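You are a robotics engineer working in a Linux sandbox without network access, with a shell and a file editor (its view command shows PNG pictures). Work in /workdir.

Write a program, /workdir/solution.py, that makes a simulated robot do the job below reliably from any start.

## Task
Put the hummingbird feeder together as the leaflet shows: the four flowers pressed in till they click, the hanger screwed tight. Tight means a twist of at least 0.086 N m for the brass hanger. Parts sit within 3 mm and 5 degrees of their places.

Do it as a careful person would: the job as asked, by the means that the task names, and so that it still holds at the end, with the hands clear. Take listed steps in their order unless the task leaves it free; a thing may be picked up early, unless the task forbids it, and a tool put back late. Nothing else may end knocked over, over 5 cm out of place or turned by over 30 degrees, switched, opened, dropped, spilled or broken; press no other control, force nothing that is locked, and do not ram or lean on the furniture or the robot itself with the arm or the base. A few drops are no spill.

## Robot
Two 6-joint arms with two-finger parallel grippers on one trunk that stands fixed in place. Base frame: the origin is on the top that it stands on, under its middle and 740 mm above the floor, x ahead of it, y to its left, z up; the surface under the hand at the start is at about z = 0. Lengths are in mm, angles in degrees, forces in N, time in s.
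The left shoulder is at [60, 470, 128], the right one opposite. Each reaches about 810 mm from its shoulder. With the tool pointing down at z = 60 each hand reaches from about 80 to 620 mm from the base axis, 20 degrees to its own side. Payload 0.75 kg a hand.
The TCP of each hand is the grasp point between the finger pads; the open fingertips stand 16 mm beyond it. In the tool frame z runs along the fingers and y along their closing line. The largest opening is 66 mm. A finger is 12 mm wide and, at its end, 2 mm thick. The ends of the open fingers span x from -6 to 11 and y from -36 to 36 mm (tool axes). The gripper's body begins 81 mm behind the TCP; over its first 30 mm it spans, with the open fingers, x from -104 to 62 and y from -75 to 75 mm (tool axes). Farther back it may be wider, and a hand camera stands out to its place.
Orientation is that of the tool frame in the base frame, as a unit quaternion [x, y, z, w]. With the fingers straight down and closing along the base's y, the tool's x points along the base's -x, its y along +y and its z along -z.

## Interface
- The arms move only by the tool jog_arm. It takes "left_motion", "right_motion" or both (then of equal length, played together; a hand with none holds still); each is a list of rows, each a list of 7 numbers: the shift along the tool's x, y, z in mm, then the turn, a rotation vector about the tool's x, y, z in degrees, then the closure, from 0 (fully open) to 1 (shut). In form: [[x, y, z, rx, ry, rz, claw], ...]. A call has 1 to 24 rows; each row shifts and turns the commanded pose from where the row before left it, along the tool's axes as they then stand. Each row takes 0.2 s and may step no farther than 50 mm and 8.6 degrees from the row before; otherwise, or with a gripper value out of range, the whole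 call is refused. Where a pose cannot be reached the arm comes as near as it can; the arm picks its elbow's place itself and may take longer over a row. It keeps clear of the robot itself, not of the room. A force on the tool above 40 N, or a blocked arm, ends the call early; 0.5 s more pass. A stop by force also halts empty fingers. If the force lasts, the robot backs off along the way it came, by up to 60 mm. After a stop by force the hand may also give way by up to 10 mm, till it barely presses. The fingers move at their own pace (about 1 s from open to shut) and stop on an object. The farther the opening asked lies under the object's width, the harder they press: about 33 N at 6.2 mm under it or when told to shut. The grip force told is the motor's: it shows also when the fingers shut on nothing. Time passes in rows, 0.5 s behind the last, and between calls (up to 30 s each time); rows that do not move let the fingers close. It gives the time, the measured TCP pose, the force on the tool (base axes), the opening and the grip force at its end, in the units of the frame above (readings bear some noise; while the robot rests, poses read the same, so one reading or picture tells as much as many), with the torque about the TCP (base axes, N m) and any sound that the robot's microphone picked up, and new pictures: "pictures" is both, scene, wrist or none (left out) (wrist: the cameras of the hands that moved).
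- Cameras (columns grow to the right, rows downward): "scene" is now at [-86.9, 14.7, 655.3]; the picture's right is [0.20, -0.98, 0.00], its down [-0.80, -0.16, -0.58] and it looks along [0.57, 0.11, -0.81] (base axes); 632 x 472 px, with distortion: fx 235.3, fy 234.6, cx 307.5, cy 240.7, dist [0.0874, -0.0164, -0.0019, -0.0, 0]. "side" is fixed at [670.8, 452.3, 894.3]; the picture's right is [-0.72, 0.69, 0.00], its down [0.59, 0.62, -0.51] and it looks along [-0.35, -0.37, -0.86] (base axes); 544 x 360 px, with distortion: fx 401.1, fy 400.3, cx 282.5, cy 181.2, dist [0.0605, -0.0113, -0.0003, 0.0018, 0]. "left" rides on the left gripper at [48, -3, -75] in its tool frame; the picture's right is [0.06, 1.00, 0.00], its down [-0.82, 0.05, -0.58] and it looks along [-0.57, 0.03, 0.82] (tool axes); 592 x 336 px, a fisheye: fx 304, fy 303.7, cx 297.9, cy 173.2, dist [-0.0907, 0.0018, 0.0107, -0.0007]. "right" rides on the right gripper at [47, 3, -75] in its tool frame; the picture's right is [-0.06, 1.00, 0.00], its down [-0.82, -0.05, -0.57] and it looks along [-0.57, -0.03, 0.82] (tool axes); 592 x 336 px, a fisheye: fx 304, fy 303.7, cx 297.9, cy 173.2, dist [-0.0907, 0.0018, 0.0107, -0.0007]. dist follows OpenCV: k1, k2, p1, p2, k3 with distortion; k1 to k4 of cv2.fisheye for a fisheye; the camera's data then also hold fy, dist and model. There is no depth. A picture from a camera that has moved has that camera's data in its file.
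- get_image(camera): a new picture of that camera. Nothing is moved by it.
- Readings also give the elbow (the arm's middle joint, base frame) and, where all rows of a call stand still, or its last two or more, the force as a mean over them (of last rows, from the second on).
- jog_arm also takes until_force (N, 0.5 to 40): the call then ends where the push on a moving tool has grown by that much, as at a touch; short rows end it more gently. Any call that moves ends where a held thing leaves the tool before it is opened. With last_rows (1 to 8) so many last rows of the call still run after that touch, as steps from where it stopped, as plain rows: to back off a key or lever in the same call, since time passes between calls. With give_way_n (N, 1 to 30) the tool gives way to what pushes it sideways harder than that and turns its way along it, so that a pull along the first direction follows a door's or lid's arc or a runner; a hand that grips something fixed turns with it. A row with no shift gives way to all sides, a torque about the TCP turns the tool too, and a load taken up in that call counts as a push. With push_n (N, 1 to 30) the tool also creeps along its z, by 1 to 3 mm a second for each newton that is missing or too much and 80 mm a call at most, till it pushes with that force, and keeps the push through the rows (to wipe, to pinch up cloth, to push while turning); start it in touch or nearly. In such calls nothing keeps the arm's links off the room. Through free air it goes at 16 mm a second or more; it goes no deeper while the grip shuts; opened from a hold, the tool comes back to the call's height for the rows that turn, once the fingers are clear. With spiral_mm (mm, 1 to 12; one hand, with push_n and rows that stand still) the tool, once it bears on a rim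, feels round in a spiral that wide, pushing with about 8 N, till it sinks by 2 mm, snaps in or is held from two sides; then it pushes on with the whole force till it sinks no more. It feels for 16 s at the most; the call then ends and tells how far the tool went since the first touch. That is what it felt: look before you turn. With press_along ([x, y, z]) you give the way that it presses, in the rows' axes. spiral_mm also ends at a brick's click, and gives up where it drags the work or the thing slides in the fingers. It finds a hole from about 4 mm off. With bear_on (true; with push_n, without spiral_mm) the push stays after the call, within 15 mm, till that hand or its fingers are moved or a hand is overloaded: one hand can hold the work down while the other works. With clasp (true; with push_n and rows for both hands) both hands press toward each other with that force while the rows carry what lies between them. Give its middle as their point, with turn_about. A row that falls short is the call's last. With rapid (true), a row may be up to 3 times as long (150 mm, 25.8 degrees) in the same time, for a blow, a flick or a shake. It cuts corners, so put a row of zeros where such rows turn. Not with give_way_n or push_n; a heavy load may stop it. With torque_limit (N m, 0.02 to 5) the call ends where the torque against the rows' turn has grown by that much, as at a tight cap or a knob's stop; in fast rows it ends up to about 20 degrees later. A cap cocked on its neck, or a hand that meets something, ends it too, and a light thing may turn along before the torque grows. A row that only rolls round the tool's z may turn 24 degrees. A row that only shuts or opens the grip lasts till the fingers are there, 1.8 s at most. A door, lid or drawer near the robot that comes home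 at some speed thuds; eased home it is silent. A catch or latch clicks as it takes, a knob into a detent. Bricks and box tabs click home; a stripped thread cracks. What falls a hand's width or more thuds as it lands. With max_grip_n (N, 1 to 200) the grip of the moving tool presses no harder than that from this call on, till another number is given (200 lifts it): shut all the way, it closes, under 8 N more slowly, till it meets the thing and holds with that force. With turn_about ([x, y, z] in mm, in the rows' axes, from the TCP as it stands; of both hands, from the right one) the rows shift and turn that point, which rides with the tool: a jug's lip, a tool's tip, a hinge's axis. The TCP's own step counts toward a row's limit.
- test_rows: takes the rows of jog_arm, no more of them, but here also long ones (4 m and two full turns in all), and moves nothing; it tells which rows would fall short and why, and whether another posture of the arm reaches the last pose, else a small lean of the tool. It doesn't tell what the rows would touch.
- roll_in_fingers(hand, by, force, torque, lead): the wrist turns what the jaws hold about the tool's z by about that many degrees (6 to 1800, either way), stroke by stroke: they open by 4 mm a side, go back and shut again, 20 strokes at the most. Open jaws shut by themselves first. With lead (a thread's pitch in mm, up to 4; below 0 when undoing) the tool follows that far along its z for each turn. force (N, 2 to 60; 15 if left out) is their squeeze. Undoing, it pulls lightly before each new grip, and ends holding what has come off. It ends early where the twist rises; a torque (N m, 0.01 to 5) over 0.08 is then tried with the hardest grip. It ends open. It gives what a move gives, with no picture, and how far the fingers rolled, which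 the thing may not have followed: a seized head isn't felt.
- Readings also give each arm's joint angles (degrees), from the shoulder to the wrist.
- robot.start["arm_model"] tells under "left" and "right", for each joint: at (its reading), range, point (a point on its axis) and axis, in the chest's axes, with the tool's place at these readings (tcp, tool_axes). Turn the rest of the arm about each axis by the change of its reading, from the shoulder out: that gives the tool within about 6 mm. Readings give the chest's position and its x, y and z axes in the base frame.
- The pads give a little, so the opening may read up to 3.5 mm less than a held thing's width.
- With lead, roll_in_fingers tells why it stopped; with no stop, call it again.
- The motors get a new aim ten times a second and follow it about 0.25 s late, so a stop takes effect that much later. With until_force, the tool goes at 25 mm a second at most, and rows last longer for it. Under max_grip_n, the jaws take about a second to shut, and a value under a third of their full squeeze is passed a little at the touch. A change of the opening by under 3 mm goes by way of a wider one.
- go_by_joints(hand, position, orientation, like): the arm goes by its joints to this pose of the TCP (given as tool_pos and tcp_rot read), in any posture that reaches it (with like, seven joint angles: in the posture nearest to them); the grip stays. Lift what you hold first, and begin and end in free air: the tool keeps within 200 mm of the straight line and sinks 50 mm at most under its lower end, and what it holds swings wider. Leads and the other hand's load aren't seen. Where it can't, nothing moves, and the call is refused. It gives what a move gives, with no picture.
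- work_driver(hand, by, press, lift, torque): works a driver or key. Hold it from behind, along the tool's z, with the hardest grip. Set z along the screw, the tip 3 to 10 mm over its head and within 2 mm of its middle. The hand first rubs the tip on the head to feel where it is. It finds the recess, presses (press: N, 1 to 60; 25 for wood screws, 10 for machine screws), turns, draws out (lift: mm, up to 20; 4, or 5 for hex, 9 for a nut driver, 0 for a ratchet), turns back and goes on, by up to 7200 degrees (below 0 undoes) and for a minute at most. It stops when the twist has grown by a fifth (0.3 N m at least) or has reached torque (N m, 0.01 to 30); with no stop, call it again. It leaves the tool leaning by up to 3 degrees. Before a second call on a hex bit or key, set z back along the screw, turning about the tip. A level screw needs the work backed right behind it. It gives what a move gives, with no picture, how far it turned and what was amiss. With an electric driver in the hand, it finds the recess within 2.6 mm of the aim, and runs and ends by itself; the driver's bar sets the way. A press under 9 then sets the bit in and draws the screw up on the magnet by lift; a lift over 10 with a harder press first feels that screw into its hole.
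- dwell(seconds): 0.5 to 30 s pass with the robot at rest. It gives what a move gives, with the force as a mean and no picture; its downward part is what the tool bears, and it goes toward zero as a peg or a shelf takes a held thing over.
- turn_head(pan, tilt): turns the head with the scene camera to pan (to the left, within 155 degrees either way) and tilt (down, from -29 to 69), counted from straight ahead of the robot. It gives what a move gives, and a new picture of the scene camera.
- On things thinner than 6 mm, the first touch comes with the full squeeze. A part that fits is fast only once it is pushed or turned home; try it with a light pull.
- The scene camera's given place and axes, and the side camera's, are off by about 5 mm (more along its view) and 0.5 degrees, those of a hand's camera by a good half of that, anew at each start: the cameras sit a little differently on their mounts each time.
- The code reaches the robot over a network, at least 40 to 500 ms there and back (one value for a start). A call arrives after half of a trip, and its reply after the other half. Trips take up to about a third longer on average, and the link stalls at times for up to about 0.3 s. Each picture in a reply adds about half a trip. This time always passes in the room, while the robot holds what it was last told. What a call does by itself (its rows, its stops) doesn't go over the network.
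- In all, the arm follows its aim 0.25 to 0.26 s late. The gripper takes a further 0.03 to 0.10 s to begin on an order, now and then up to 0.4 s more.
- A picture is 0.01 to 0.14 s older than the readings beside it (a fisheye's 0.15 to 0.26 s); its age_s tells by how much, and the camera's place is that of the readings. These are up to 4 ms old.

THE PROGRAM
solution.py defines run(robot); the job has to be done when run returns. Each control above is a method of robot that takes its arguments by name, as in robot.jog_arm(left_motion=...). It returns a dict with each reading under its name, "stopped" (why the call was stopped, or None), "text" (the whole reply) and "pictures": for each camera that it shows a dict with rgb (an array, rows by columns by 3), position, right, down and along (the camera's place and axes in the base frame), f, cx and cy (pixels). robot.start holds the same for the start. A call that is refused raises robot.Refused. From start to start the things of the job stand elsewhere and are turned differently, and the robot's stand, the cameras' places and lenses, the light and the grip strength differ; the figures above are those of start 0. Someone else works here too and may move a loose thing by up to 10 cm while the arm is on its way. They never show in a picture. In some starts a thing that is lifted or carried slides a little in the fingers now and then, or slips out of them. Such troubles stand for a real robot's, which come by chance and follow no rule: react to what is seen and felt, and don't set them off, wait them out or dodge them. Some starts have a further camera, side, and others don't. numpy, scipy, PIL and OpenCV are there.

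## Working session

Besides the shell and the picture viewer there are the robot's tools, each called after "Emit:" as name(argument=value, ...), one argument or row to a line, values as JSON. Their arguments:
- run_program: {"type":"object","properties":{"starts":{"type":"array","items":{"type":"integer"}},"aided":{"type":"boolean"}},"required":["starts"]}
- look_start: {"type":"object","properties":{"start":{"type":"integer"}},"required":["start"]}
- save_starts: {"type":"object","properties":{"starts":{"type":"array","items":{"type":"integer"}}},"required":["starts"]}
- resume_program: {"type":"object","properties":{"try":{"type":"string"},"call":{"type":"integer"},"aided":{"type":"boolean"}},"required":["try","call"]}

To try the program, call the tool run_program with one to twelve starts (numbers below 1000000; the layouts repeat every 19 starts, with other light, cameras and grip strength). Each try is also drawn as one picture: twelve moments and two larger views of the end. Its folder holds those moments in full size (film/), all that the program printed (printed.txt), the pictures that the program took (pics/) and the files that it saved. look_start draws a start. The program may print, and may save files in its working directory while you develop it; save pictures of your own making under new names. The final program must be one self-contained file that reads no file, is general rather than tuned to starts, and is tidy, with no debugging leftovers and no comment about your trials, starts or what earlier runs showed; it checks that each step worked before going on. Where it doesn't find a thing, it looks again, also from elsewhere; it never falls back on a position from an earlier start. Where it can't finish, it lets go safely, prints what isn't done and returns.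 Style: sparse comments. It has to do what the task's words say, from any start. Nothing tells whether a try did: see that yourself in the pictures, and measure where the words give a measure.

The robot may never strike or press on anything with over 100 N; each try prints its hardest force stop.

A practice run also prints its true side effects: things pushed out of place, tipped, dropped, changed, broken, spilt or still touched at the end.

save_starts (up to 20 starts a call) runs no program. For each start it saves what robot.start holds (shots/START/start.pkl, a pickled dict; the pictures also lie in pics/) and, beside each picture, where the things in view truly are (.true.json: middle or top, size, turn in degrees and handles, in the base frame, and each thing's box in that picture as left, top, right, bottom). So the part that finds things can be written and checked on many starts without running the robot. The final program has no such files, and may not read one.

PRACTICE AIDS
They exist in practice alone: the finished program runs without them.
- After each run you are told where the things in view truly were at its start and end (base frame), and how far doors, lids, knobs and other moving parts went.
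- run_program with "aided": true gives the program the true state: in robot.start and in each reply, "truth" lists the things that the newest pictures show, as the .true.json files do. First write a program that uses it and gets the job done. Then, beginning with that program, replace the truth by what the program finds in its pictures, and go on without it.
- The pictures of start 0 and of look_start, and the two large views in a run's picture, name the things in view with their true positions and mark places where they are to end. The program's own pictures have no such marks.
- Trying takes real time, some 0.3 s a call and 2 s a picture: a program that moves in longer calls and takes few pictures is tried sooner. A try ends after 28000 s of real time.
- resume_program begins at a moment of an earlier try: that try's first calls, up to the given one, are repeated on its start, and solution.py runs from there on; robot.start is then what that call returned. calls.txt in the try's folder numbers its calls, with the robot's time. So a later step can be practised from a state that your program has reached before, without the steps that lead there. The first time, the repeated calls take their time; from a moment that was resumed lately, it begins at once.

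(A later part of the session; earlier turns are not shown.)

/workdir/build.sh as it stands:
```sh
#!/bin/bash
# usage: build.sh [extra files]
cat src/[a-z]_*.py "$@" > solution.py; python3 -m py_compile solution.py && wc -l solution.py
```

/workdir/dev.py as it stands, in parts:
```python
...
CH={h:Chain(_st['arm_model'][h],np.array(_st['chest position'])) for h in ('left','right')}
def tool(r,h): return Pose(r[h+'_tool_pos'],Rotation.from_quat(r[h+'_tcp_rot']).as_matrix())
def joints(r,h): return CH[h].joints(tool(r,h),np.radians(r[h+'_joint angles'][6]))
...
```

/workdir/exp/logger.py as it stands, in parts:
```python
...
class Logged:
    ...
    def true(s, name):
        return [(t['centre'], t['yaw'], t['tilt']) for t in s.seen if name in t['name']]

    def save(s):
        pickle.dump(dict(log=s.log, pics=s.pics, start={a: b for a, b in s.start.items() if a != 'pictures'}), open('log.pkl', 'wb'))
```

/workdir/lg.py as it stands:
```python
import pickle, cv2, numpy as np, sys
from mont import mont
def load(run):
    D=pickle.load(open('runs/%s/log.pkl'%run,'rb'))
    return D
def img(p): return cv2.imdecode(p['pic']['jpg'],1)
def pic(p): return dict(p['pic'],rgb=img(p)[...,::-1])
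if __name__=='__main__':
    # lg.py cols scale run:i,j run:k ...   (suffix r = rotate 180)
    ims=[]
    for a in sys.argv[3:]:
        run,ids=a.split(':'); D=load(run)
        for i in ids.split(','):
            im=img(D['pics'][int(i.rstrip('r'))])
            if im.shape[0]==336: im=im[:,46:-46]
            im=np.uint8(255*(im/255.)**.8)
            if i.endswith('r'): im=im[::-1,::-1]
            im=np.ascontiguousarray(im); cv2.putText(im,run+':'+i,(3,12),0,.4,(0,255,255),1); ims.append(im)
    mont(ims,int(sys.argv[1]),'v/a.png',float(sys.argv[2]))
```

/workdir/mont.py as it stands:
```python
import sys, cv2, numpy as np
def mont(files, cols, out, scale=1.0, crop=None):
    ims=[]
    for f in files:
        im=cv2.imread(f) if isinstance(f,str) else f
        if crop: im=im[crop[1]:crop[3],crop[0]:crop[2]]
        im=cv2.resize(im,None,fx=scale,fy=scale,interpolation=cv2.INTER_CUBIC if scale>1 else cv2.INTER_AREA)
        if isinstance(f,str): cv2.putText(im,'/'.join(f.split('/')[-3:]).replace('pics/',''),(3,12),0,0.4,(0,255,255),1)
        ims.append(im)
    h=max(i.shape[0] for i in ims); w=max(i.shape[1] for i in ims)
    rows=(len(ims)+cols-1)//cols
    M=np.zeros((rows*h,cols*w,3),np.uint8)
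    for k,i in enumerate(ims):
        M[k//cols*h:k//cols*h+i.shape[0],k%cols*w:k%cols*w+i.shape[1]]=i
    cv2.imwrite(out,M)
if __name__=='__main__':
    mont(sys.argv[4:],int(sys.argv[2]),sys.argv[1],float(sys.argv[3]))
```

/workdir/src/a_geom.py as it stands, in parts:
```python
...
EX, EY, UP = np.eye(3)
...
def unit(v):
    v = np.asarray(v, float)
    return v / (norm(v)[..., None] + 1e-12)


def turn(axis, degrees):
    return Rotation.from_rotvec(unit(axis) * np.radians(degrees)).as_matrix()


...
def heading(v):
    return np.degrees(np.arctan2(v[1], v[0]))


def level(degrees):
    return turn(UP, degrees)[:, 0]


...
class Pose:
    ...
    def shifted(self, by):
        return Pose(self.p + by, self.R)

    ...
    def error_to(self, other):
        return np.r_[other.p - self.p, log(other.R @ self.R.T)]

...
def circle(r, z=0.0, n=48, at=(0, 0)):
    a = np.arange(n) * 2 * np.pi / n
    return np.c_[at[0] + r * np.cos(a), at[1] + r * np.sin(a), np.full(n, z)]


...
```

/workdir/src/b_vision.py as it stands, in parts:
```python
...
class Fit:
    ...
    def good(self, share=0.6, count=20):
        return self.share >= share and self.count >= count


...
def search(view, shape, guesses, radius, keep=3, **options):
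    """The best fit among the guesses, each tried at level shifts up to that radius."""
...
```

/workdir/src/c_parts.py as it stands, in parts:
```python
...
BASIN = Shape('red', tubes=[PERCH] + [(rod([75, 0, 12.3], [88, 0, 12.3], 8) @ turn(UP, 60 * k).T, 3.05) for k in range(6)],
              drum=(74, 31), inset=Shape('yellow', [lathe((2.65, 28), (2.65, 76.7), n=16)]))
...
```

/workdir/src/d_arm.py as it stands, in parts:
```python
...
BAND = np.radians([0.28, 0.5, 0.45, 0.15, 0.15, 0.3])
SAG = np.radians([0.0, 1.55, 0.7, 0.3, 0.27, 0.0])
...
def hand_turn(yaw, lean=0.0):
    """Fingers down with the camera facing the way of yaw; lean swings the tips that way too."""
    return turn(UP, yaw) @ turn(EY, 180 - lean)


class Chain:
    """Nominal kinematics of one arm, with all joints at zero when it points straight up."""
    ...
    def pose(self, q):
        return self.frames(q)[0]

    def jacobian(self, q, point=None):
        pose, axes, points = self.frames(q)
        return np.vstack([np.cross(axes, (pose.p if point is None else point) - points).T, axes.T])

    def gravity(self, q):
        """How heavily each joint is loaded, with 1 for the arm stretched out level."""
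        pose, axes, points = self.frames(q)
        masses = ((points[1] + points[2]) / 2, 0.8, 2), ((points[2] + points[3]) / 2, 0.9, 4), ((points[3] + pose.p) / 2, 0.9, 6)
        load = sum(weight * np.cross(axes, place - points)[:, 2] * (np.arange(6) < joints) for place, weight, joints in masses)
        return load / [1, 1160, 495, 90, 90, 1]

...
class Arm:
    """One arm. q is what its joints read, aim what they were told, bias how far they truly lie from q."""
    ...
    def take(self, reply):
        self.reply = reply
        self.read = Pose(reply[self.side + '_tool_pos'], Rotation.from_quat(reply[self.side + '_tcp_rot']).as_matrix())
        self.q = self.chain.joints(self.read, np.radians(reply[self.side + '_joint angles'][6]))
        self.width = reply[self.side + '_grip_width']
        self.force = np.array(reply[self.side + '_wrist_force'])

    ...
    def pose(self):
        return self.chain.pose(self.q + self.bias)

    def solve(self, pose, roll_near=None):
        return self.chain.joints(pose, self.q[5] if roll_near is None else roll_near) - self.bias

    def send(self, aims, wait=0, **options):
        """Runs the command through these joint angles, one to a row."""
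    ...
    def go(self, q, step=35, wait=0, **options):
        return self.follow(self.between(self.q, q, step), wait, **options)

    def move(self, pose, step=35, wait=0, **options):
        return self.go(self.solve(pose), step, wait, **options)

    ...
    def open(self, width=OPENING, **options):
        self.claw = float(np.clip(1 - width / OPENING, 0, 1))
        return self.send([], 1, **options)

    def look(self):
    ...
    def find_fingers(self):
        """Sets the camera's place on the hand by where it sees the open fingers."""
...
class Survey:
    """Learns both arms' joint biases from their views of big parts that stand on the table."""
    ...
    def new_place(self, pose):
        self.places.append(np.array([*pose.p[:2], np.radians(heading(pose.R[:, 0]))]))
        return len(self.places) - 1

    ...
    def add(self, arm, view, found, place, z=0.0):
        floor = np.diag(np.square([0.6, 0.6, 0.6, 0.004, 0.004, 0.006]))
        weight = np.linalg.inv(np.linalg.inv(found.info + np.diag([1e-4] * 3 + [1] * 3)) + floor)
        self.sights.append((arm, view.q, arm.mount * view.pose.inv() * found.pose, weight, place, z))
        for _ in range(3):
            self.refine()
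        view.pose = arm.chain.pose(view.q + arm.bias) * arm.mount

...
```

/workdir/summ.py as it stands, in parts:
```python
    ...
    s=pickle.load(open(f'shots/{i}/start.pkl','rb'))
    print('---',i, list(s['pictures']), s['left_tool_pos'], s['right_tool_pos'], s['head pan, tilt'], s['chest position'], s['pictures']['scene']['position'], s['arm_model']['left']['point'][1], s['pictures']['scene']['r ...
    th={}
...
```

```bash
cd /workdir && grep -E ' turn |regrip' runs/008_start1/notes.txt | cut -c1-170 | tail -12; tail -5 runs/008_start1/calls.txt | cut -c1-200; cat runs/008_start1/printed.txt | tail -5; python3 - <<'E'
from dev import *
D=load('008_start1')
for i,l in list(enumerate(D['log']))[-10:]:
    r=l['r']; print(i,l['call'],r['clock'],np.array(r['right_tool_pos']),r['right_joint angles'][6],r['right_grip_width'],np.degrees(l['aim']['right']))
p=D['pics'][-1]; print(p['bias'],p['mount']); print(np.degrees(D['log'][-1]['aim']['left']))
print(D['start']['arm_model']['right']['range'])
E
```

```text
[181 367s p121] turn -15.32 0.45 [0.21, -0.34, 0.09] [-2.3 -5.3  2.5] 5.1 130.46 220,31,114/-96/0 220,31,39/-58/0
[182 370s p122] turn 74.88 0.26 [-0.02, -0.02, 0.08] [-1.9 -5.9  3. ] 4.5 129.48 220,32,113/173/0 220,32,39/-58/0
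[186 380s p124] regrip 132.28 220,31,113/173/0
[189 386s p125] turn -15.71 0.84 [0.05, -0.28, 0.07] [0.6 1.3 7.3] 5.0 131.44 220,33,113/84/0 220,33,39/-59/0
[190 389s p126] turn 74.57 0.56 [0.17, -0.17, 0.07] [-2.7 -7.5  1.6] 4.8 130.73 220,33,113/-7/0 220,33,39/-60/0
[194 399s p128] regrip 131.4 220,31,113/-7/0
[197 405s p129] turn -15.45 0.58 [0.23, -0.26, 0.08] [-2.7 -6.1  1.8] 4.9 130.73 220,32,113/-96/0 220,32,39/-60/0
[198 408s p130] turn 74.62 0.52 [-0.01, -0.16, 0.06] [0.8 0.2 6. ] 4.7 129.83 220,32,112/173/0 220,32,39/-60/0
[202 419s p132] regrip 131.39 219,30,112/173/0
[205 425s p133] turn -15.46 0.59 [0.15, -0.35, 0.11] [-1.6 -2.4  3.9] 4.8 130.72 220,34,113/84/1 219,34,40/-60/1
[206 428s p134] turn 74.49 0.64 [0.03, 0.07, 0.13] [-0.4  0.9  4.2] 4.7 129.7 220,33,112/-6/0 220,33,39/-61/0
[210 438s p136] regrip 131.15 220,31,112/-7/0
349 441.4 s jog_arm
350 442.7 s jog_arm
351 444.1 s jog_arm
352 444.3 s get_image
353 444.6 s get_image
204 jog_arm 424.9 [226.3  24.8 128.9] -15.5 4.8 [ 69.06  38.36  50.89   6.13  93.97 -14.87]
205 jog_arm 428.5 [224.7  25.5 127.9] 74.5 4.7 [69.06 38.36 50.89  6.13 93.97 75.13]
206 jog_arm 429.6 [224.8  24.  128.1] 74.6 4.7 [69.06 38.37 49.39  6.14 94.85 75.2 ]
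207 jog_arm 432.2 [224.8  22.5 128.3] 74.6 43.7 [69.06 38.37 49.39  6.14 94.85 75.2 ]
208 jog_arm 437.7 [226.4  25.1 129.2] -104.6 43.7 [  69.06   38.37   49.39    6.14   94.85 -104.8 ]
209 jog_arm 438.5 [226.5  25.3 129.1] -104.7 43.7 [  69.06   38.37   49.39    6.14   94.85 -104.8 ]
210 jog_arm 440.5 [226.3  24.3 129.1] -104.7 4.7 [  69.06   38.37   49.39    6.14   94.85 -104.8 ]
211 jog_arm 441.4 [226.3  24.3 129.1] -104.7 4.7 [  69.06   38.36   50.89    6.13   93.97 -104.86]
212 jog_arm 442.7 [226.5  24.2 127.3] -104.7 43.7 [  69.06   38.36   50.89    6.13   93.97 -104.86]
213 jog_arm 444.1 [225.5  24.3 178.7] -103.1 43.7 [  69.06   42.1    33.46    6.65  107.99 -102.83]
{'left': array([ 0.01, -0.  , -0.  , -0.04, -0.03,  0.03]), 'right': array([ 0.01, -0.01,  0.  , -0.01, -0.04,  0.03])} {'left': {'p': array([ 48.63,  -2.77, -74.75]), 'R': array([[ 0.06, -0.81, -0.58],
       [ 1.  ,  0.05,  0.04],
       [-0.  , -0.58,  0.82]])}, 'right': {'p': array([ 46.06,   5.85, -70.07]), 'R': array([[-0.06, -0.82, -0.58],
       [ 1.  , -0.05, -0.04],
       [ 0.  , -0.58,  0.82]])}}
[-69.41 -24.64 134.07   2.11  35.93  -1.91]
[[-175.0, 175.0], [-104.0, 70.0], [0.0, 0.0], [2.0, 178.0], [-175.0, 175.0], [-105.0, 126.0], [-175.0, 175.0]]
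```

```bash
cd /workdir && python3 - <<'E'
from dev import *
D=load('008_start1')
open('exp/resume.py','w').write('''

class Resumed:
    def __init__(s, robot, model, chest):
        s.robot, s.Refused = robot, robot.Refused
        s.start = dict(robot.start, arm_model=model)
        s.start.setdefault('chest position', chest)
        s.start['pictures'] = {h: robot.get_image(camera=h)['pictures'][h] for h in ('left', 'right')}
    def __getattr__(s, n): return getattr(s.robot, n)
''')
p=D['pics'][-1]
open('exp/e7.py','w').write('''
MODEL=%r
CHEST=%r
BIAS=%r
AIM=%r
def job(robot):
    say = robot.say
    A = robot.arms = {h: Arm(robot, h) for h in ('left', 'right')}
    L, R = A['left'], A['right']
    for h in A: A[h].bias = np.array(BIAS[h]); A[h].aim = np.array(AIM[h])
    R.claw = 1
    def tr(n): return ' '.join('%%d,%%d,%%d/%%d/%%d' %% (*c, y, k) for c, y, k in robot.true(n))
    def twist(deg, n):
        R.send([R.aim + np.radians([0, 0, 0, 0, 0, deg / n * i]) for i in range(1, n + 1)], 2); L.look()
        say('turn', np.degrees(R.q[5]), np.degrees(R.aim - R.q)[5], R.reply['right_torque'][2], R.force[2], R.width, R.pose.p[2], tr('hanger'), tr('basin'))
    for k in range(12): twist(15, 3)
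    def back():
        R.move(R.pose.shifted(3 * UP)); R.open(44); R.send([R.aim - np.radians([0, 0, 0, 0, 0, 7.5 * i]) for i in range(1, 25)], 1)
        R.open(0); R.move(R.pose.shifted(-3 * UP))
    back()
    for k in range(12): twist(15, 3)
    back()
    for k in range(4): twist(15, 3)
    for j in range(4):
        R.move(R.pose.shifted(-8 * UP), 3, wait=2); say('press', R.force)
        for k in range(6): twist(4, 2)
    R.open(44); R.move(R.pose.shifted(60 * UP), 20, wait=1); L.look()
_run = run
def run(robot): _run(Resumed(robot, MODEL, CHEST))
'''%(D['start']['arm_model'],D['start']['chest position'],{h:p['bias'][h].tolist() for h in CH},{h:D['log'][211]['aim'][h].tolist() for h in CH}))
E
./build.sh exp/logger.py exp/resume.py exp/e7.py
```

```text
692 solution.py
```

Emit:
resume_program(
  try="008_start1",
  call=349,
  aided=true,
)

```text
start 1: the program crashed; ended at 441 s after 0 calls; force stops 0; side effects: hf hanger is still touched; picture: runs/009_start1/film.png
truly, at the start (base frame, mm): feeder basin middle [351.0, 80.0, 39.0], turned -38.0 degrees; feeder cover middle [306.0, 442.0, 14.0], turned -125.0 degrees; ant guard cup middle [132.0, 141.0, 11.0], turned 136.0 degrees; brass hanger middle [245.0, -99.0, 42.0], turned -54.0 degrees; feeder flower middle [479.0, -273.0, 12.0], turned 165.0 degrees; feeder flower middle [534.0, -28.0, 12.0], turned -167.0 degrees; feeder flower middle [241.0, -183.0, 12.0], turned -17.0 degrees; feeder flower middle [499.0, -217.0, 12.0], turned 159.0 degrees; drying board middle [370.0, -180.0, 14.0], turned -90.0 degrees; feeder leaflet middle [641.0, 309.0, 133.0], turned -86.0 degrees
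truly, at the end (base frame, mm): feeder basin middle [221.0, 32.0, 39.0], turned -61.0 degrees; feeder cover middle [221.0, 33.0, 34.0], turned 172.0 degrees; ant guard cup middle [221.0, 33.0, 59.0], turned 138.0 degrees; brass hanger middle [221.0, 32.0, 112.0], turned -8.0 degrees; feeder flower middle [269.0, 26.0, 35.0], turned 125.0 degrees; feeder flower middle [534.0, -28.0, 12.0], turned -167.0 degrees; feeder flower middle [228.0, 66.0, 43.0], turned -9.0 degrees; feeder flower middle [499.0, -217.0, 12.0], turned 159.0 degrees; drying board middle [370.0, -180.0, 14.0], turned -90.0 degrees
Traceback (most recent call last):
  File "solution.py", line 691, in <module>
    _run = run
           ^^^
NameError: name 'run' is not defined
```

```bash
cd /workdir && cat >> exp/logger.py <<'E'


def ev(a, b):
    return a.error_to(b) * [1, 1, 1, 57.3, 57.3, 57.3]


def run(robot):
    robot = Logged(robot)
    try:
        job(robot)
    except Exception:
        robot.say(traceback.format_exc())
    robot.save()
E
./build.sh exp/logger.py exp/resume.py exp/e7.py
```

```text
705 solution.py
```

Emit:
resume_program(
  try="008_start1",
  call=349,
  aided=true,
)

```text
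start 1: the program ran to its end; ended at 571 s after 125 calls; force stops 0; side effects: none; picture: runs/010_start1/film.png
truly, at the start (base frame, mm): feeder basin middle [351.0, 80.0, 39.0], turned -38.0 degrees; feeder cover middle [306.0, 442.0, 14.0], turned -125.0 degrees; ant guard cup middle [132.0, 141.0, 11.0], turned 136.0 degrees; brass hanger middle [245.0, -99.0, 42.0], turned -54.0 degrees; feeder flower middle [479.0, -273.0, 12.0], turned 165.0 degrees; feeder flower middle [534.0, -28.0, 12.0], turned -167.0 degrees; feeder flower middle [241.0, -183.0, 12.0], turned -17.0 degrees; feeder flower middle [499.0, -217.0, 12.0], turned 159.0 degrees; drying board middle [370.0, -180.0, 14.0], turned -90.0 degrees; feeder leaflet middle [641.0, 309.0, 133.0], turned -86.0 degrees
truly, at the end (base frame, mm): feeder basin middle [233.0, 35.0, 39.0], turned -57.0 degrees; feeder cover middle [234.0, 36.0, 34.0], turned 176.0 degrees; ant guard cup middle [233.0, 36.0, 59.0], turned 142.0 degrees; brass hanger middle [233.0, 35.0, 111.0], turned -157.0 degrees; feeder flower middle [281.0, 32.0, 35.0], turned 129.0 degrees; feeder flower middle [534.0, -28.0, 12.0], turned -167.0 degrees; feeder flower middle [252.0, 70.0, 43.0], turned -13.0 degrees; feeder flower middle [499.0, -217.0, 12.0], turned 159.0 degrees; drying board middle [370.0, -180.0, 14.0], turned -90.0 degrees
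```

```bash
cd /workdir && cut -c1-130 runs/010_start1/notes.txt; cat runs/010_start1/printed.txt | tail -3
```

```text
[1 444s p0] turn -90.11 0.25 0.07 10.0 4.6 130.72 221,32,112/-22/0 221,32,39/-61/0
[2 446s p1] turn -75.44 0.58 0.08 4.9 4.7 130.72 221,32,112/-36/0 221,32,39/-61/0
[3 447s p2] turn -60.45 0.59 0.1 8.8 4.7 130.64 221,32,112/-51/0 221,32,39/-61/0
[4 449s p3] turn -45.23 0.36 0.09 1.6 4.7 130.52 221,32,112/-66/0 221,32,39/-61/0
[5 451s p4] turn -30.45 0.59 0.1 5.5 5.0 130.34 221,32,112/-81/0 221,32,39/-61/0
[6 453s p5] turn -15.37 0.5 0.09 1.1 5.1 130.11 221,32,112/-96/0 221,32,39/-60/0
[7 455s p6] turn -0.58 0.72 0.08 5.6 5.1 130.03 221,32,112/-111/0 221,32,39/-61/0
[8 457s p7] turn 14.41 0.73 0.17 3.4 5.0 129.82 221,32,112/-125/0 221,32,39/-62/0
[9 459s p8] turn 29.47 0.67 0.17 7.8 5.0 129.72 221,32,112/-140/0 221,32,39/-69/0
[10 461s p9] turn 44.49 0.64 0.2 8.3 4.9 129.71 220,32,112/-156/0 220,32,39/-83/0
[11 463s p10] turn 59.46 0.68 0.16 5.6 4.8 129.59 220,31,112/-171/0 220,31,39/-97/0
[12 465s p11] turn 74.67 0.47 0.17 3.8 4.8 129.48 220,32,112/174/0 220,32,39/-112/0
[19 478s p12] turn -90.41 0.55 0.12 3.4 4.8 129.1 219,32,112/159/0 219,32,39/-126/0
[20 480s p13] turn -75.5 0.64 0.24 8.9 4.9 128.93 219,33,112/145/0 219,33,39/-139/0
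[21 482s p14] turn -60.55 0.69 0.16 1.7 4.9 129.1 219,32,112/130/0 219,32,39/-153/0
[22 484s p15] turn -45.51 0.65 0.15 1.4 4.7 128.92 219,34,112/116/0 219,34,39/-167/0
[23 486s p16] turn -30.36 0.5 0.17 6.7 4.8 128.63 219,35,112/100/0 219,35,39/177/0
[24 488s p17] turn -15.75 0.89 0.18 4.7 4.8 128.65 220,35,112/85/0 220,35,39/163/0
[25 490s p18] turn -0.35 0.5 0.18 5.2 4.8 128.53 220,34,112/70/0 220,34,39/148/0
[26 492s p19] turn 14.4 0.74 0.18 7.1 4.7 128.78 220,33,112/56/0 220,33,39/135/0
[27 494s p20] turn 29.45 0.69 0.16 5.4 4.5 128.71 221,33,112/41/0 221,33,39/120/0
[28 495s p21] turn 44.6 0.54 0.16 5.8 4.5 128.6 221,32,112/25/0 221,32,39/105/0
[29 497s p22] turn 59.53 0.61 0.21 4.2 4.4 128.23 221,31,112/10/0 221,31,39/90/0
[30 499s p23] turn 74.45 0.69 0.16 8.7 4.4 128.25 221,31,112/-6/0 221,31,39/75/0
[37 513s p24] turn -90.47 0.61 0.21 8.3 4.9 129.23 222,32,112/-21/0 222,32,39/60/0
[38 515s p25] turn -75.63 0.77 0.19 6.4 4.9 129.3 221,31,112/-36/0 221,31,39/45/0
[39 517s p26] turn -60.29 0.44 0.2 4.2 4.8 128.97 220,30,112/-51/0 220,30,39/31/0
[40 519s p27] turn -45.35 0.49 0.16 3.6 4.8 128.91 219,32,112/-65/0 219,32,39/16/0
[41 521s p27] press [ 1.2  5.2 14.5]
[42 523s p28] turn -42.63 1.02 0.23 12.2 4.8 128.83 219,32,111/-67/0 219,32,39/15/0
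[43 524s p29] turn -38.68 1.07 0.24 11.6 4.9 128.84 219,33,111/-71/0 219,33,39/12/0
[44 526s p30] turn -34.4 0.78 0.27 9.8 4.9 128.75 219,33,111/-76/0 219,33,39/9/0
[45 528s p31] turn -30.54 0.93 0.25 10.1 4.9 128.46 219,33,111/-80/0 219,33,39/6/0
[46 530s p32] turn -26.7 1.08 0.18 11.1 4.9 128.38 219,34,111/-83/0 219,34,39/2/0
[47 532s p33] turn -22.47 0.86 0.25 10.6 4.9 128.38 219,34,111/-88/0 219,34,39/-2/0
[48 533s p33] press [ 0.4  4.8 18.8]
[49 535s p34] turn -19.44 1.07 0.35 15.8 5.0 128.36 219,34,111/-91/0 219,34,39/-3/0
[50 537s p35] turn -15.72 1.35 0.37 18.7 5.0 128.27 219,35,111/-94/0 219,35,39/-5/0
[51 538s p36] turn -11.39 1.02 0.36 17.2 5.0 128.31 220,36,111/-98/0 220,36,39/-8/0
[52 540s p37] turn -7.68 1.31 0.34 18.7 5.0 128.12 220,36,111/-102/0 220,36,39/-11/0
[53 542s p38] turn -3.37 1.0 0.39 15.4 5.0 127.42 220,36,111/-106/0 220,36,39/-15/0
[54 544s p39] turn 0.55 1.08 0.37 14.5 5.0 126.99 221,35,111/-110/0 221,35,39/-18/0
[55 546s p39] press [ 1.4  5.5 21.8]
[56 547s p40] turn 3.58 1.3 0.46 19.9 4.8 124.71 222,36,111/-114/0 222,36,39/-20/0
[57 549s p41] turn 7.82 1.06 0.39 19.6 4.7 124.33 223,37,111/-118/0 223,37,39/-24/0
[58 550s p42] turn 11.94 0.95 0.4 19.4 4.7 123.68 224,36,111/-123/0 224,36,39/-28/0
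[59 552s p43] turn 15.61 1.27 0.43 20.8 4.6 123.5 224,36,111/-126/0 224,36,39/-30/0
[60 554s p44] turn 19.87 1.01 0.43 19.7 4.6 123.51 225,36,111/-130/0 225,36,39/-34/0
[61 556s p45] turn 23.71 1.17 0.43 20.5 4.6 122.69 226,36,111/-133/0 226,36,39/-37/0
[62 558s p45] press [ 3.3  5.6 24.3]
[63 559s p46] turn 26.93 1.23 0.4 22.2 4.4 118.73 227,36,111/-137/0 227,36,39/-40/0
[64 561s p47] turn 30.72 1.43 0.44 21.6 4.4 118.25 228,36,112/-141/0 228,37,39/-43/0
[65 563s p48] turn 35.17 0.99 0.43 22.1 4.4 117.43 230,36,112/-145/0 229,36,39/-47/0
[66 564s p49] turn 39.11 1.04 0.4 18.4 4.4 115.68 231,36,112/-148/0 231,36,39/-49/0
[67 566s p50] turn 43.14 1.02 0.41 19.6 2.8 114.03 232,36,111/-153/0 232,36,39/-53/0
[68 568s p51] turn 47.25 0.91 0.37 17.5 3.1 114.12 233,36,111/-157/0 233,36,39/-57/0
```

```bash
cd /workdir
cat > exp/e8.py <<'E'


def job(robot):
    A = robot.arms = {h: Arm(robot, h) for h in ('left', 'right')}
    rng = np.random.default_rng(int(robot.start['left_tool_pos'][0] * 10))
    for a, y in ((A['left'], 250), (A['right'], -20)):
        p = np.array([230, y, 170.])
        h = Pose(p, hand_turn(heading(p - a.chain.shoulder)))
        a.take(robot.go_by_joints(hand=a.side, position=h.p.tolist(), orientation=Rotation.from_matrix(h.R).as_quat().tolist()))
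        a.aim = a.chain.joints(h)
    a = A['right']; c = a.aim.copy()
    robot.tag = 'stair'
    for s in list(range(0, 30)) + list(range(30, -30, -1)) + list(range(-30, 1)):
        a.send([c + s * BAND / 8])
    robot.tag = 'creep'
    for s in (4, 3, 2.5, -4):
        a.send([c + s * BAND], 1)
        for k in range(4): a.take(robot.dwell(seconds=1.5))
    for name, seq in (('d1', [2, -1.8, 1.6, -1.4, 1.2, -1, .8, -.6, 0]), ('d2', np.repeat([1.6, -1.4, 1.2, -1, .8, -.6, 0], 2)), ('d3', [3, -2.7, 2.4, -2.1, 1.8, -1.5, 1.2, -.9, .6, 0]), ('plain', [0])):
        robot.tag = name
        for k in range(22):
            t = c + rng.uniform(-2, 2, 6) * BAND
            a.send([t + s * BAND for s in seq])
    robot.tag = 'oneway'
    for k in range(22):
        t = c + rng.uniform(-2, 2, 6) * BAND
        a.send([t + s * BAND for s in (-3, -3, -1.5, -.6, -.2, 0)])
E
./build.sh exp/logger.py exp/e8.py
```

```text
694 solution.py
```

Emit:
run_program(
  starts=[1,2,3],
)

```text
start 1: the program ran to its end; ended at 400 s after 253 calls; force stops 0; side effects: none; picture: runs/011_start1/film.png
truly, at the start (base frame, mm): feeder basin middle [351.0, 80.0, 39.0], turned -38.0 degrees; feeder cover middle [306.0, 442.0, 14.0], turned -125.0 degrees; ant guard cup middle [132.0, 141.0, 11.0], turned 136.0 degrees; brass hanger middle [245.0, -99.0, 42.0], turned -54.0 degrees; feeder flower middle [479.0, -273.0, 12.0], turned 165.0 degrees; feeder flower middle [534.0, -28.0, 12.0], turned -167.0 degrees; feeder flower middle [241.0, -183.0, 12.0], turned -17.0 degrees; feeder flower middle [499.0, -217.0, 12.0], turned 159.0 degrees; drying board middle [370.0, -180.0, 14.0], turned -90.0 degrees; feeder leaflet middle [641.0, 309.0, 133.0],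 turned -86.0 degrees
truly, at the end (base frame, mm): feeder basin middle [351.0, 80.0, 39.0], turned -38.0 degrees; feeder cover middle [306.0, 442.0, 14.0], turned -125.0 degrees; ant guard cup middle [132.0, 141.0, 11.0], turned 136.0 degrees; brass hanger middle [245.0, -99.0, 42.0], turned -54.0 degrees; feeder flower middle [479.0, -273.0, 12.0], turned 165.0 degrees; feeder flower middle [534.0, -28.0, 12.0], turned -167.0 degrees; feeder flower middle [241.0, -183.0, 12.0], turned -17.0 degrees; feeder flower middle [499.0, -217.0, 12.0], turned 159.0 degrees; drying board middle [370.0, -180.0, 14.0], turned -90.0 degrees; feeder leaflet middle [641.0, 309.0, 133.0], turned -86.0 degrees

start 2: the program ran to its end; ended at 436 s after 253 calls; force stops 0; side effects: none; picture: runs/011_start2/film.png
truly, at the start (base frame, mm): feeder basin middle [402.0, 85.0, 39.0], turned -21.0 degrees; feeder cover middle [413.0, 483.0, 14.0], turned 17.0 degrees; ant guard cup middle [376.0, 285.0, 11.0], turned -107.0 degrees; brass hanger middle [400.0, -278.0, 58.0], turned 50.0 degrees; feeder flower middle [248.0, -258.0, 12.0], turned -168.0 degrees; feeder flower middle [496.0, -118.0, 12.0], turned 142.0 degrees; feeder flower middle [253.0, -342.0, 12.0], turned 149.0 degrees; feeder flower middle [211.0, -93.0, 12.0], turned 151.0 degrees; drying board middle [370.0, -180.0, 14.0], turned -90.0 degrees; feeder leaflet middle [675.0, 286.0, 133.0], turned -93.0 degrees
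truly, at the end (base frame, mm): feeder basin middle [402.0, 85.0, 39.0], turned -21.0 degrees; feeder cover middle [413.0, 483.0, 14.0], turned 17.0 degrees; ant guard cup middle [376.0, 285.0, 11.0], turned -107.0 degrees; brass hanger middle [400.0, -278.0, 58.0], turned 50.0 degrees; feeder flower middle [248.0, -258.0, 12.0], turned -168.0 degrees; feeder flower middle [496.0, -118.0, 12.0], turned 142.0 degrees; feeder flower middle [253.0, -342.0, 12.0], turned 149.0 degrees; feeder flower middle [211.0, -93.0, 12.0], turned 151.0 degrees; drying board middle [370.0, -180.0, 14.0], turned -90.0 degrees; feeder leaflet middle [675.0, 286.0, 133.0], turned -93.0 degrees

start 3: the program ran to its end; ended at 389 s after 253 calls; force stops 0; side effects: none; picture: runs/011_start3/film.png
truly, at the start (base frame, mm): feeder basin middle [412.0, 108.0, 39.0], turned 106.0 degrees; feeder cover middle [366.0, 336.0, 14.0], turned -11.0 degrees; ant guard cup middle [229.0, 131.0, 11.0], turned -50.0 degrees; brass hanger middle [492.0, -130.0, 58.0], turned -130.0 degrees; feeder flower middle [176.0, -215.0, 12.0], turned -58.0 degrees; feeder flower middle [481.0, -51.0, 12.0], turned 12.0 degrees; feeder flower middle [196.0, 10.0, 12.0], turned 7.0 degrees; feeder flower middle [249.0, 30.0, 12.0], turned -80.0 degrees; drying board middle [429.0, -213.0, 14.0], turned -112.0 degrees; feeder leaflet middle [679.0, 279.0, 133.0], turned -86.0 degrees
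truly, at the end (base frame, mm): feeder basin middle [412.0, 108.0, 39.0], turned 106.0 degrees; feeder cover middle [366.0, 336.0, 14.0], turned -11.0 degrees; ant guard cup middle [229.0, 131.0, 11.0], turned -50.0 degrees; brass hanger middle [492.0, -130.0, 58.0], turned -130.0 degrees; feeder flower middle [176.0, -215.0, 12.0], turned -58.0 degrees; feeder flower middle [481.0, -51.0, 12.0], turned 12.0 degrees; feeder flower middle [196.0, 10.0, 12.0], turned 7.0 degrees; feeder flower middle [249.0, 30.0, 12.0], turned -80.0 degrees; drying board middle [429.0, -213.0, 14.0], turned -112.0 degrees
```

```bash
cd /workdir && cat > plot.py <<'E'
import cv2, numpy as np
COL=[(255,0,0),(0,140,0),(0,0,255),(200,0,200),(0,140,200),(90,90,90)]
def panel(series,w=330,h=260,title='',lim=None,line=True):
    im=np.full((h,w,3),255,np.uint8)
    xs=np.concatenate([s[0] for s in series]); ys=np.concatenate([s[1] for s in series])
    x0,x1,y0,y1=lim or (xs.min(),xs.max()+1e-9,ys.min(),ys.max()+1e-9)
    P=lambda x,y:(int(8+(x-x0)/(x1-x0)*(w-16)),int(h-16-(y-y0)/(y1-y0)*(h-34)))
    if y0<0<y1: cv2.line(im,P(x0,0),P(x1,0),(210,210,210))
    if x0<0<x1: cv2.line(im,P(0,y0),P(0,y1),(210,210,210))
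    for k,(x,y) in enumerate(series):
        pts=[P(a,b) for a,b in zip(x,y)]
        for p in pts: cv2.circle(im,p,1 if line else 2,COL[k%6],-1)
        if line: cv2.polylines(im,[np.int32(pts)],False,COL[k%6],1)
    cv2.putText(im,'%s y %.2f..%.2f'%(title,y0,y1),(4,12),0,.4,(0,0,0)); cv2.putText(im,'x %.2f..%.2f'%(x0,x1),(4,h-3),0,.4,(0,0,0))
    cv2.rectangle(im,(0,0),(w-1,h-1),(0,0,0))
    return im
E
python3 - <<'E'
from dev import *
from plot import panel
S=[[] for j in range(6)]
for run in ('011_start1','011_start2','011_start3'):
    D=load(run); L=D['log']
    ch=Chain(D['start']['arm_model']['right'],np.array(D['start']['chest position']))
    J=lambda r: ch.joints(tool(r,'right'),np.radians(r['right_joint angles'][6]))
    get=lambda tag:(np.degrees([l['aim']['right'] for l in L if l['tag']==tag]),np.degrees([J(l['r']) for l in L if l['tag']==tag]))
    a,q=get('stair'); c=a[0]
    for j in range(6): S[j].append((a[:,j]-c[j],q[:,j]-c[j]))
    a,q=get('creep'); print(run,'creep\n',(a-q)[[0,1,4,5,6,9,15,16,19]].T)
    for t in ('d1','d2','d3','plain','oneway'):
        a,q=get(t); e=q-a
        Jm=ch.jacobian(np.radians(c))[:3]; p=np.radians(e-e.mean(0))@Jm.T
        print(t,'mean',e.mean(0),'sd',e.std(0).round(3),'tcp sd',p.std(0))
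print(L[5]['r']['right_tcp_rot'],L[5]['r']['right_tool_pos'])
mont([panel(S[j],title='q%d'%(j+1)) for j in range(6)],3,'v/a.png')
E
```

```text
011_start1 creep
 [[ 0.22  0.26  0.17 -0.12 -0.13 -0.1   0.08  0.07  0.05]
 [-0.33 -0.41 -0.51 -1.03 -0.97 -1.02 -1.79 -1.58 -1.42]
 [-0.19 -0.24 -0.33 -0.78 -0.84 -0.69 -0.99 -1.03 -1.04]
 [ 0.17  0.1   0.13  0.05  0.12  0.12 -0.16  0.09  0.12]
 [ 0.17  0.2   0.07  0.04  0.13  0.03 -0.13  0.08  0.19]
 [ 0.46  0.51  0.   -0.21 -0.22 -0.2   0.07  0.06  0.04]]
d1 mean [0.01 1.   0.61 0.01 0.02 0.04] sd [0.06 0.22 0.19 0.08 0.19 0.12] tcp sd [0.47 0.76 1.83]
d2 mean [-0.08  1.02  0.55  0.08  0.08 -0.06] sd [0.08 0.12 0.15 0.09 0.15 0.12] tcp sd [0.65 0.58 0.87]
d3 mean [-0.13  1.02  0.69  0.07  0.23 -0.15] sd [0.05 0.17 0.13 0.07 0.17 0.09] tcp sd [0.56 0.73 1.33]
plain mean [-0.1   1.04  0.49  0.05  0.29 -0.2 ] sd [0.23 0.44 0.35 0.12 0.21 0.24] tcp sd [1.83 1.17 4.76]
oneway mean [-0.39  0.2   0.38 -0.06  0.18 -0.35] sd [0.06 0.13 0.15 0.07 0.15 0.1 ] tcp sd [0.42 0.46 0.9 ]
011_start2 creep
 [[ 0.38  0.39  0.35  0.02  0.03  0.1  -0.37 -0.29 -0.3 ]
 [-0.67 -0.59 -0.73 -1.26 -1.34 -1.34 -2.44 -2.39 -2.21]
 [ 0.33 -0.03 -0.14 -0.15  0.03  0.14  0.03  0.13  0.23]
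 [ 0.23  0.01 -0.   -0.09 -0.09 -0.11 -0.02 -0.06 -0.05]
 [ 0.08  0.23  0.08 -0.39 -0.5  -0.45 -0.72 -0.71 -0.58]
 [ 0.31  0.33  0.45  0.09  0.1   0.08 -0.52 -0.45 -0.45]]
d1 mean [ 0.05  1.2   0.45 -0.02  0.06  0.05] sd [0.1  0.24 0.29 0.06 0.23 0.14] tcp sd [0.73 1.18 2.14]
d2 mean [-0.08  1.24  0.44 -0.01  0.18 -0.12] sd [0.1  0.23 0.36 0.07 0.29 0.12] tcp sd [0.7  0.87 1.71]
d3 mean [-0.2   1.15  0.62 -0.01  0.27 -0.3 ] sd [0.14 0.28 0.24 0.07 0.24 0.18] tcp sd [1.15 0.97 1.7 ]
plain mean [-0.22  0.8   0.8  -0.01  0.03 -0.2 ] sd [0.23 0.55 0.41 0.13 0.22 0.27] tcp sd [1.72 1.59 5.1 ]
oneway mean [-0.52  0.18  0.64 -0.08 -0.07 -0.56] sd [0.09 0.18 0.22 0.1  0.18 0.16] tcp sd [0.69 0.5  1.62]
011_start3 creep
 [[ 0.22  0.21  0.17 -0.09 -0.06 -0.04 -0.05 -0.07 -0.05]
 [-0.48 -0.43 -0.53 -1.08 -1.11 -1.18 -1.77 -1.8  -1.62]
 [-0.22 -0.39 -0.44 -0.75 -0.56 -0.38 -0.87 -0.71 -0.72]
 [ 0.13  0.13  0.15 -0.   -0.09 -0.03 -0.13 -0.06 -0.03]
 [ 0.09  0.21  0.21 -0.03 -0.14 -0.15 -0.01 -0.04  0.04]
 [ 0.5   0.49  0.45  0.    0.04  0.06 -0.19 -0.21 -0.19]]
d1 mean [ 0.03  1.09  0.58 -0.05 -0.06 -0.07] sd [0.06 0.29 0.15 0.07 0.21 0.09] tcp sd [0.5  0.56 2.44]
d2 mean [-0.04  1.08  0.53 -0.02  0.15 -0.17] sd [0.05 0.12 0.21 0.07 0.21 0.14] tcp sd [0.41 0.62 1.43]
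d3 mean [ 0.02  1.    0.77 -0.03  0.11 -0.17] sd [0.07 0.18 0.2  0.07 0.22 0.11] tcp sd [0.58 0.77 1.83]
plain mean [ 0.    0.8   0.87  0.02 -0.03 -0.22] sd [0.23 0.42 0.31 0.17 0.17 0.21] tcp sd [2.01 0.77 4.47]
oneway mean [-0.21  0.17  0.66 -0.07 -0.15 -0.42] sd [0.09 0.11 0.15 0.1  0.17 0.17] tcp sd [0.71 0.35 0.86]
[-0.567, 0.824, -0.004, -0.008] [229.1, -20.4, 162.3]
```

View /workdir/v/a.png

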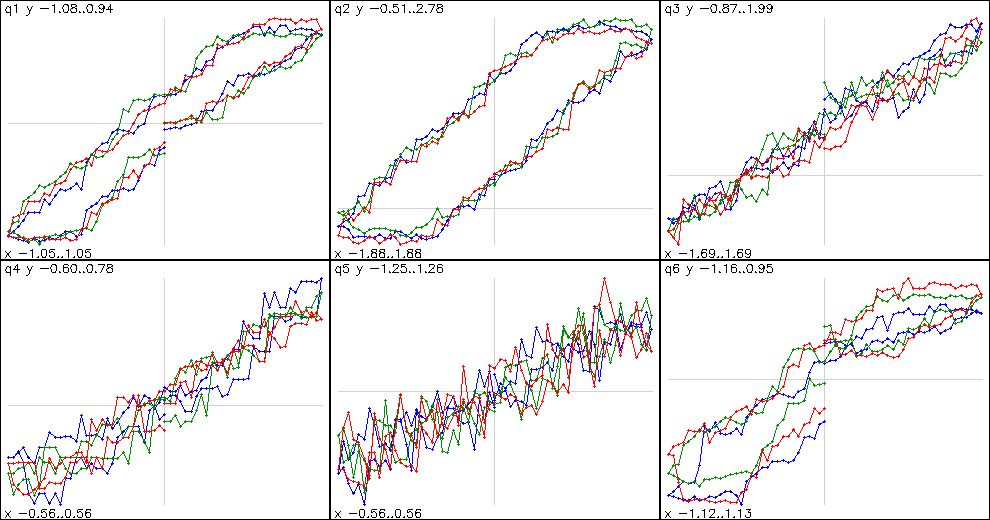

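```bash
cd /workdir && python3 - <<'E'
from dev import *
from plot import panel
S=[[] for j in range(6)]
for run in ('011_start1','011_start2','011_start3'):
    D=load(run); L=D['log']
    ch=Chain(D['start']['arm_model']['right'],np.array(D['start']['chest position']))
    J=lambda r: ch.joints(tool(r,'right'),np.radians(r['right_joint angles'][6]))
    l=[l for l in L if l['tag']=='stair']
    a=np.degrees([x['aim']['right'] for x in l]); q=np.degrees([J(x['r']) for x in l]); d=np.delete([x['r']['right_joint angles'] for x in l],2,1)
    print((q-d).mean(0),(q-d).std(0), 'left', np.std([x['r']['left_tool_pos'] for x in l],0), np.std([x['r']['left_tcp_rot'] for x in l],0)*114, np.std([x['r']['left_joint angles'] for x in l],0))
    m=(q-d).mean(0); P=np.array([x['r']['right_tool_pos'] for x in l]); print(' pos vs FK(d)',(P-[ch.pose(np.radians(k+m)).p for k in d]).std(0),' chest',np.std([x['r']['chest position'] for x in l],0))
    for j in range(6): S[j].append((a[:,j]-a[0,j],d[:,j]-a[0,j]))
mont([panel(S[j],title='q%d'%(j+1),h=200) for j in range(6)],3,'v/a.png')
for x in l[:12]: print(x['r']['right_tool_pos'],x['r']['right_tcp_rot'],x['r']['right_joint angles'])
E
```

```text
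[ 0.   -0.03  0.04  0.01 -0.06  0.06] [0.04 0.06 0.09 0.05 0.08 0.04] left [0.13 0.28 0.32] [0.06 0.03 0.05 0.11] [0.   0.13 0.   0.08 0.04 0.02 0.07]
 pos vs FK(d) [0.28 0.19 0.3 ]  chest [0. 0. 0.]
[-0.01 -0.04  0.03  0.01 -0.04  0.03] [0.03 0.05 0.09 0.05 0.08 0.07] left [0.44 0.17 0.46] [0.14 0.08 0.06 0.11] [0.08 0.14 0.   0.08 0.   0.02 0.09]
 pos vs FK(d) [0.24 0.19 0.31]  chest [0. 0. 0.]
[-0.03  0.01 -0.04  0.01 -0.01  0.02] [0.03 0.05 0.07 0.05 0.07 0.05] left [0.38 0.12 0.36] [0.09 0.04 0.04 0.11] [0.08 0.13 0.   0.05 0.04 0.   0.05]
 pos vs FK(d) [0.26 0.21 0.32]  chest [0. 0. 0.]
[229.7, -20.7, 163.9] [-0.566, 0.825, -0.004, -0.006] [69.3, 25.6, 0.0, 66.1, 0.0, 89.2, 0.4]
[229.7, -20.5, 163.6] [-0.566, 0.825, -0.004, -0.006] [69.3, 25.6, 0.0, 66.1, 0.0, 89.1, 0.4]
[229.7, -20.5, 163.4] [-0.566, 0.825, -0.004, -0.006] [69.3, 25.6, 0.0, 66.2, 0.0, 89.0, 0.4]
[229.1, -20.4, 162.3] [-0.567, 0.824, -0.004, -0.008] [69.3, 25.8, 0.0, 66.2, 0.1, 89.1, 0.2]
[229.0, -20.5, 162.2] [-0.567, 0.824, -0.004, -0.008] [69.3, 25.8, 0.0, 66.2, 0.1, 89.1, 0.2]
[228.9, -20.8, 161.0] [-0.567, 0.824, -0.005, -0.008] [69.3, 25.8, 0.0, 66.4, 0.1, 89.0, 0.2]
[228.4, -21.2, 159.5] [-0.567, 0.824, -0.005, -0.011] [69.3, 25.9, 0.0, 66.5, 0.2, 89.0, 0.2]
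[228.3, -21.8, 158.8] [-0.567, 0.824, -0.006, -0.012] [69.3, 25.9, 0.0, 66.6, 0.2, 89.0, 0.2]
[227.2, -21.1, 158.1] [-0.568, 0.823, -0.006, -0.012] [69.5, 25.9, 0.0, 66.7, 0.2, 88.9, 0.2]
[226.3, -21.9, 156.9] [-0.568, 0.823, -0.007, -0.015] [69.5, 26.1, 0.0, 66.7, 0.3, 89.1, 0.2]
[226.6, -22.0, 155.6] [-0.568, 0.823, -0.009, -0.017] [69.5, 26.2, 0.0, 66.7, 0.2, 89.2, 0.2]
[226.4, -22.0, 155.5] [-0.568, 0.823, -0.009, -0.017] [69.5, 26.3, 0.0, 66.7, 0.2, 89.3, 0.2]
```

View /workdir/v/a.png

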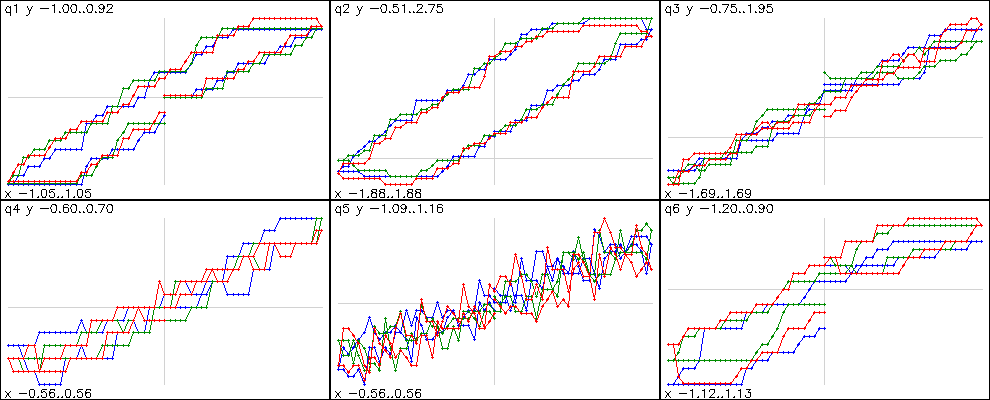

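```bash
cd /workdir
cat > exp/e9.py <<'E'


def job(robot):
    say = robot.say
    A = robot.arms = {h: Arm(robot, h) for h in ('left', 'right')}
    L, R = A['left'], A['right']
    S = Survey(A.values())
    def az(a, p): return heading(p - a.chain.shoulder)
    def view_pose(a, c, dy=0, lean=0, dist=200, side=0):
        Rr = turn(level(az(a, c)), side) @ hand_turn(az(a, c) + dy, lean)
        return Pose(c - Rr @ (unit([-0.42, 0, 0.89]) * dist + np.array([48, 0, -75.])), Rr)
    def to(a, pose, **k): return a.go(a.solve(pose, 0), **k)
    def home(a): return Pose([300, a.chain.shoulder[1], 230], hand_turn(0))
    for a in (L, R):
        h = home(a)
        a.take(robot.go_by_joints(hand=a.side, position=h.p.tolist(), orientation=Rotation.from_matrix(h.R).as_quat().tolist()))
        a.aim = a.chain.joints(h); a.play = np.clip(a.aim - a.q - SAG * a.chain.gravity(a.q), -BAND, BAND)
        F = a.find_fingers(); say(a.side, 'fingers', F.share, F.pose.p)
    robot.tag = 'scene'
    robot.turn_head(pan=0, tilt=55)
    T = {}
    for t in robot.seen:
        T.setdefault(t['name'].split()[-1], []).append(Pose([*t['centre'][:2], t['foot_top_z'][0]], turn(UP, t['yaw'])))
    pose, place = T['basin'][0], None
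    for a, names in ((L, ('cover', 'cup')), (R, ('flower', 'hanger'))):
        robot.tag = 'basin'
        for dy, lean, side in ((0, 15, 0), (30, 25, 10)):
            to(a, view_pose(a, pose([0, 0, 30]), dy, lean, 250, side), wait=3)
            v = a.look()
            F = search(v, BASIN, [pose], 40, tilt=8, spin=10)
            if F.good():
                place = S.new_place(F.pose) if place is None else place
                S.add(a, v, F, place); pose = S.pose(place)
        for n in names:
            robot.tag = n
            for t in T[n]:
                to(a, view_pose(a, t.p * [1, 1, 0] + 15 * UP, 0, 10, 260), wait=2); a.look()
                if n in ('flower', 'hanger'):
                    to(a, view_pose(a, t.p * [1, 1, 0] + (15 if n == 'flower' else 60) * UP, 0, 10, 190), wait=2); a.look()
                    to(a, a.pose.shifted(60 * UP))
        to(a, home(a))
E
./build.sh exp/logger.py exp/e9.py
```

```text
708 solution.py
```

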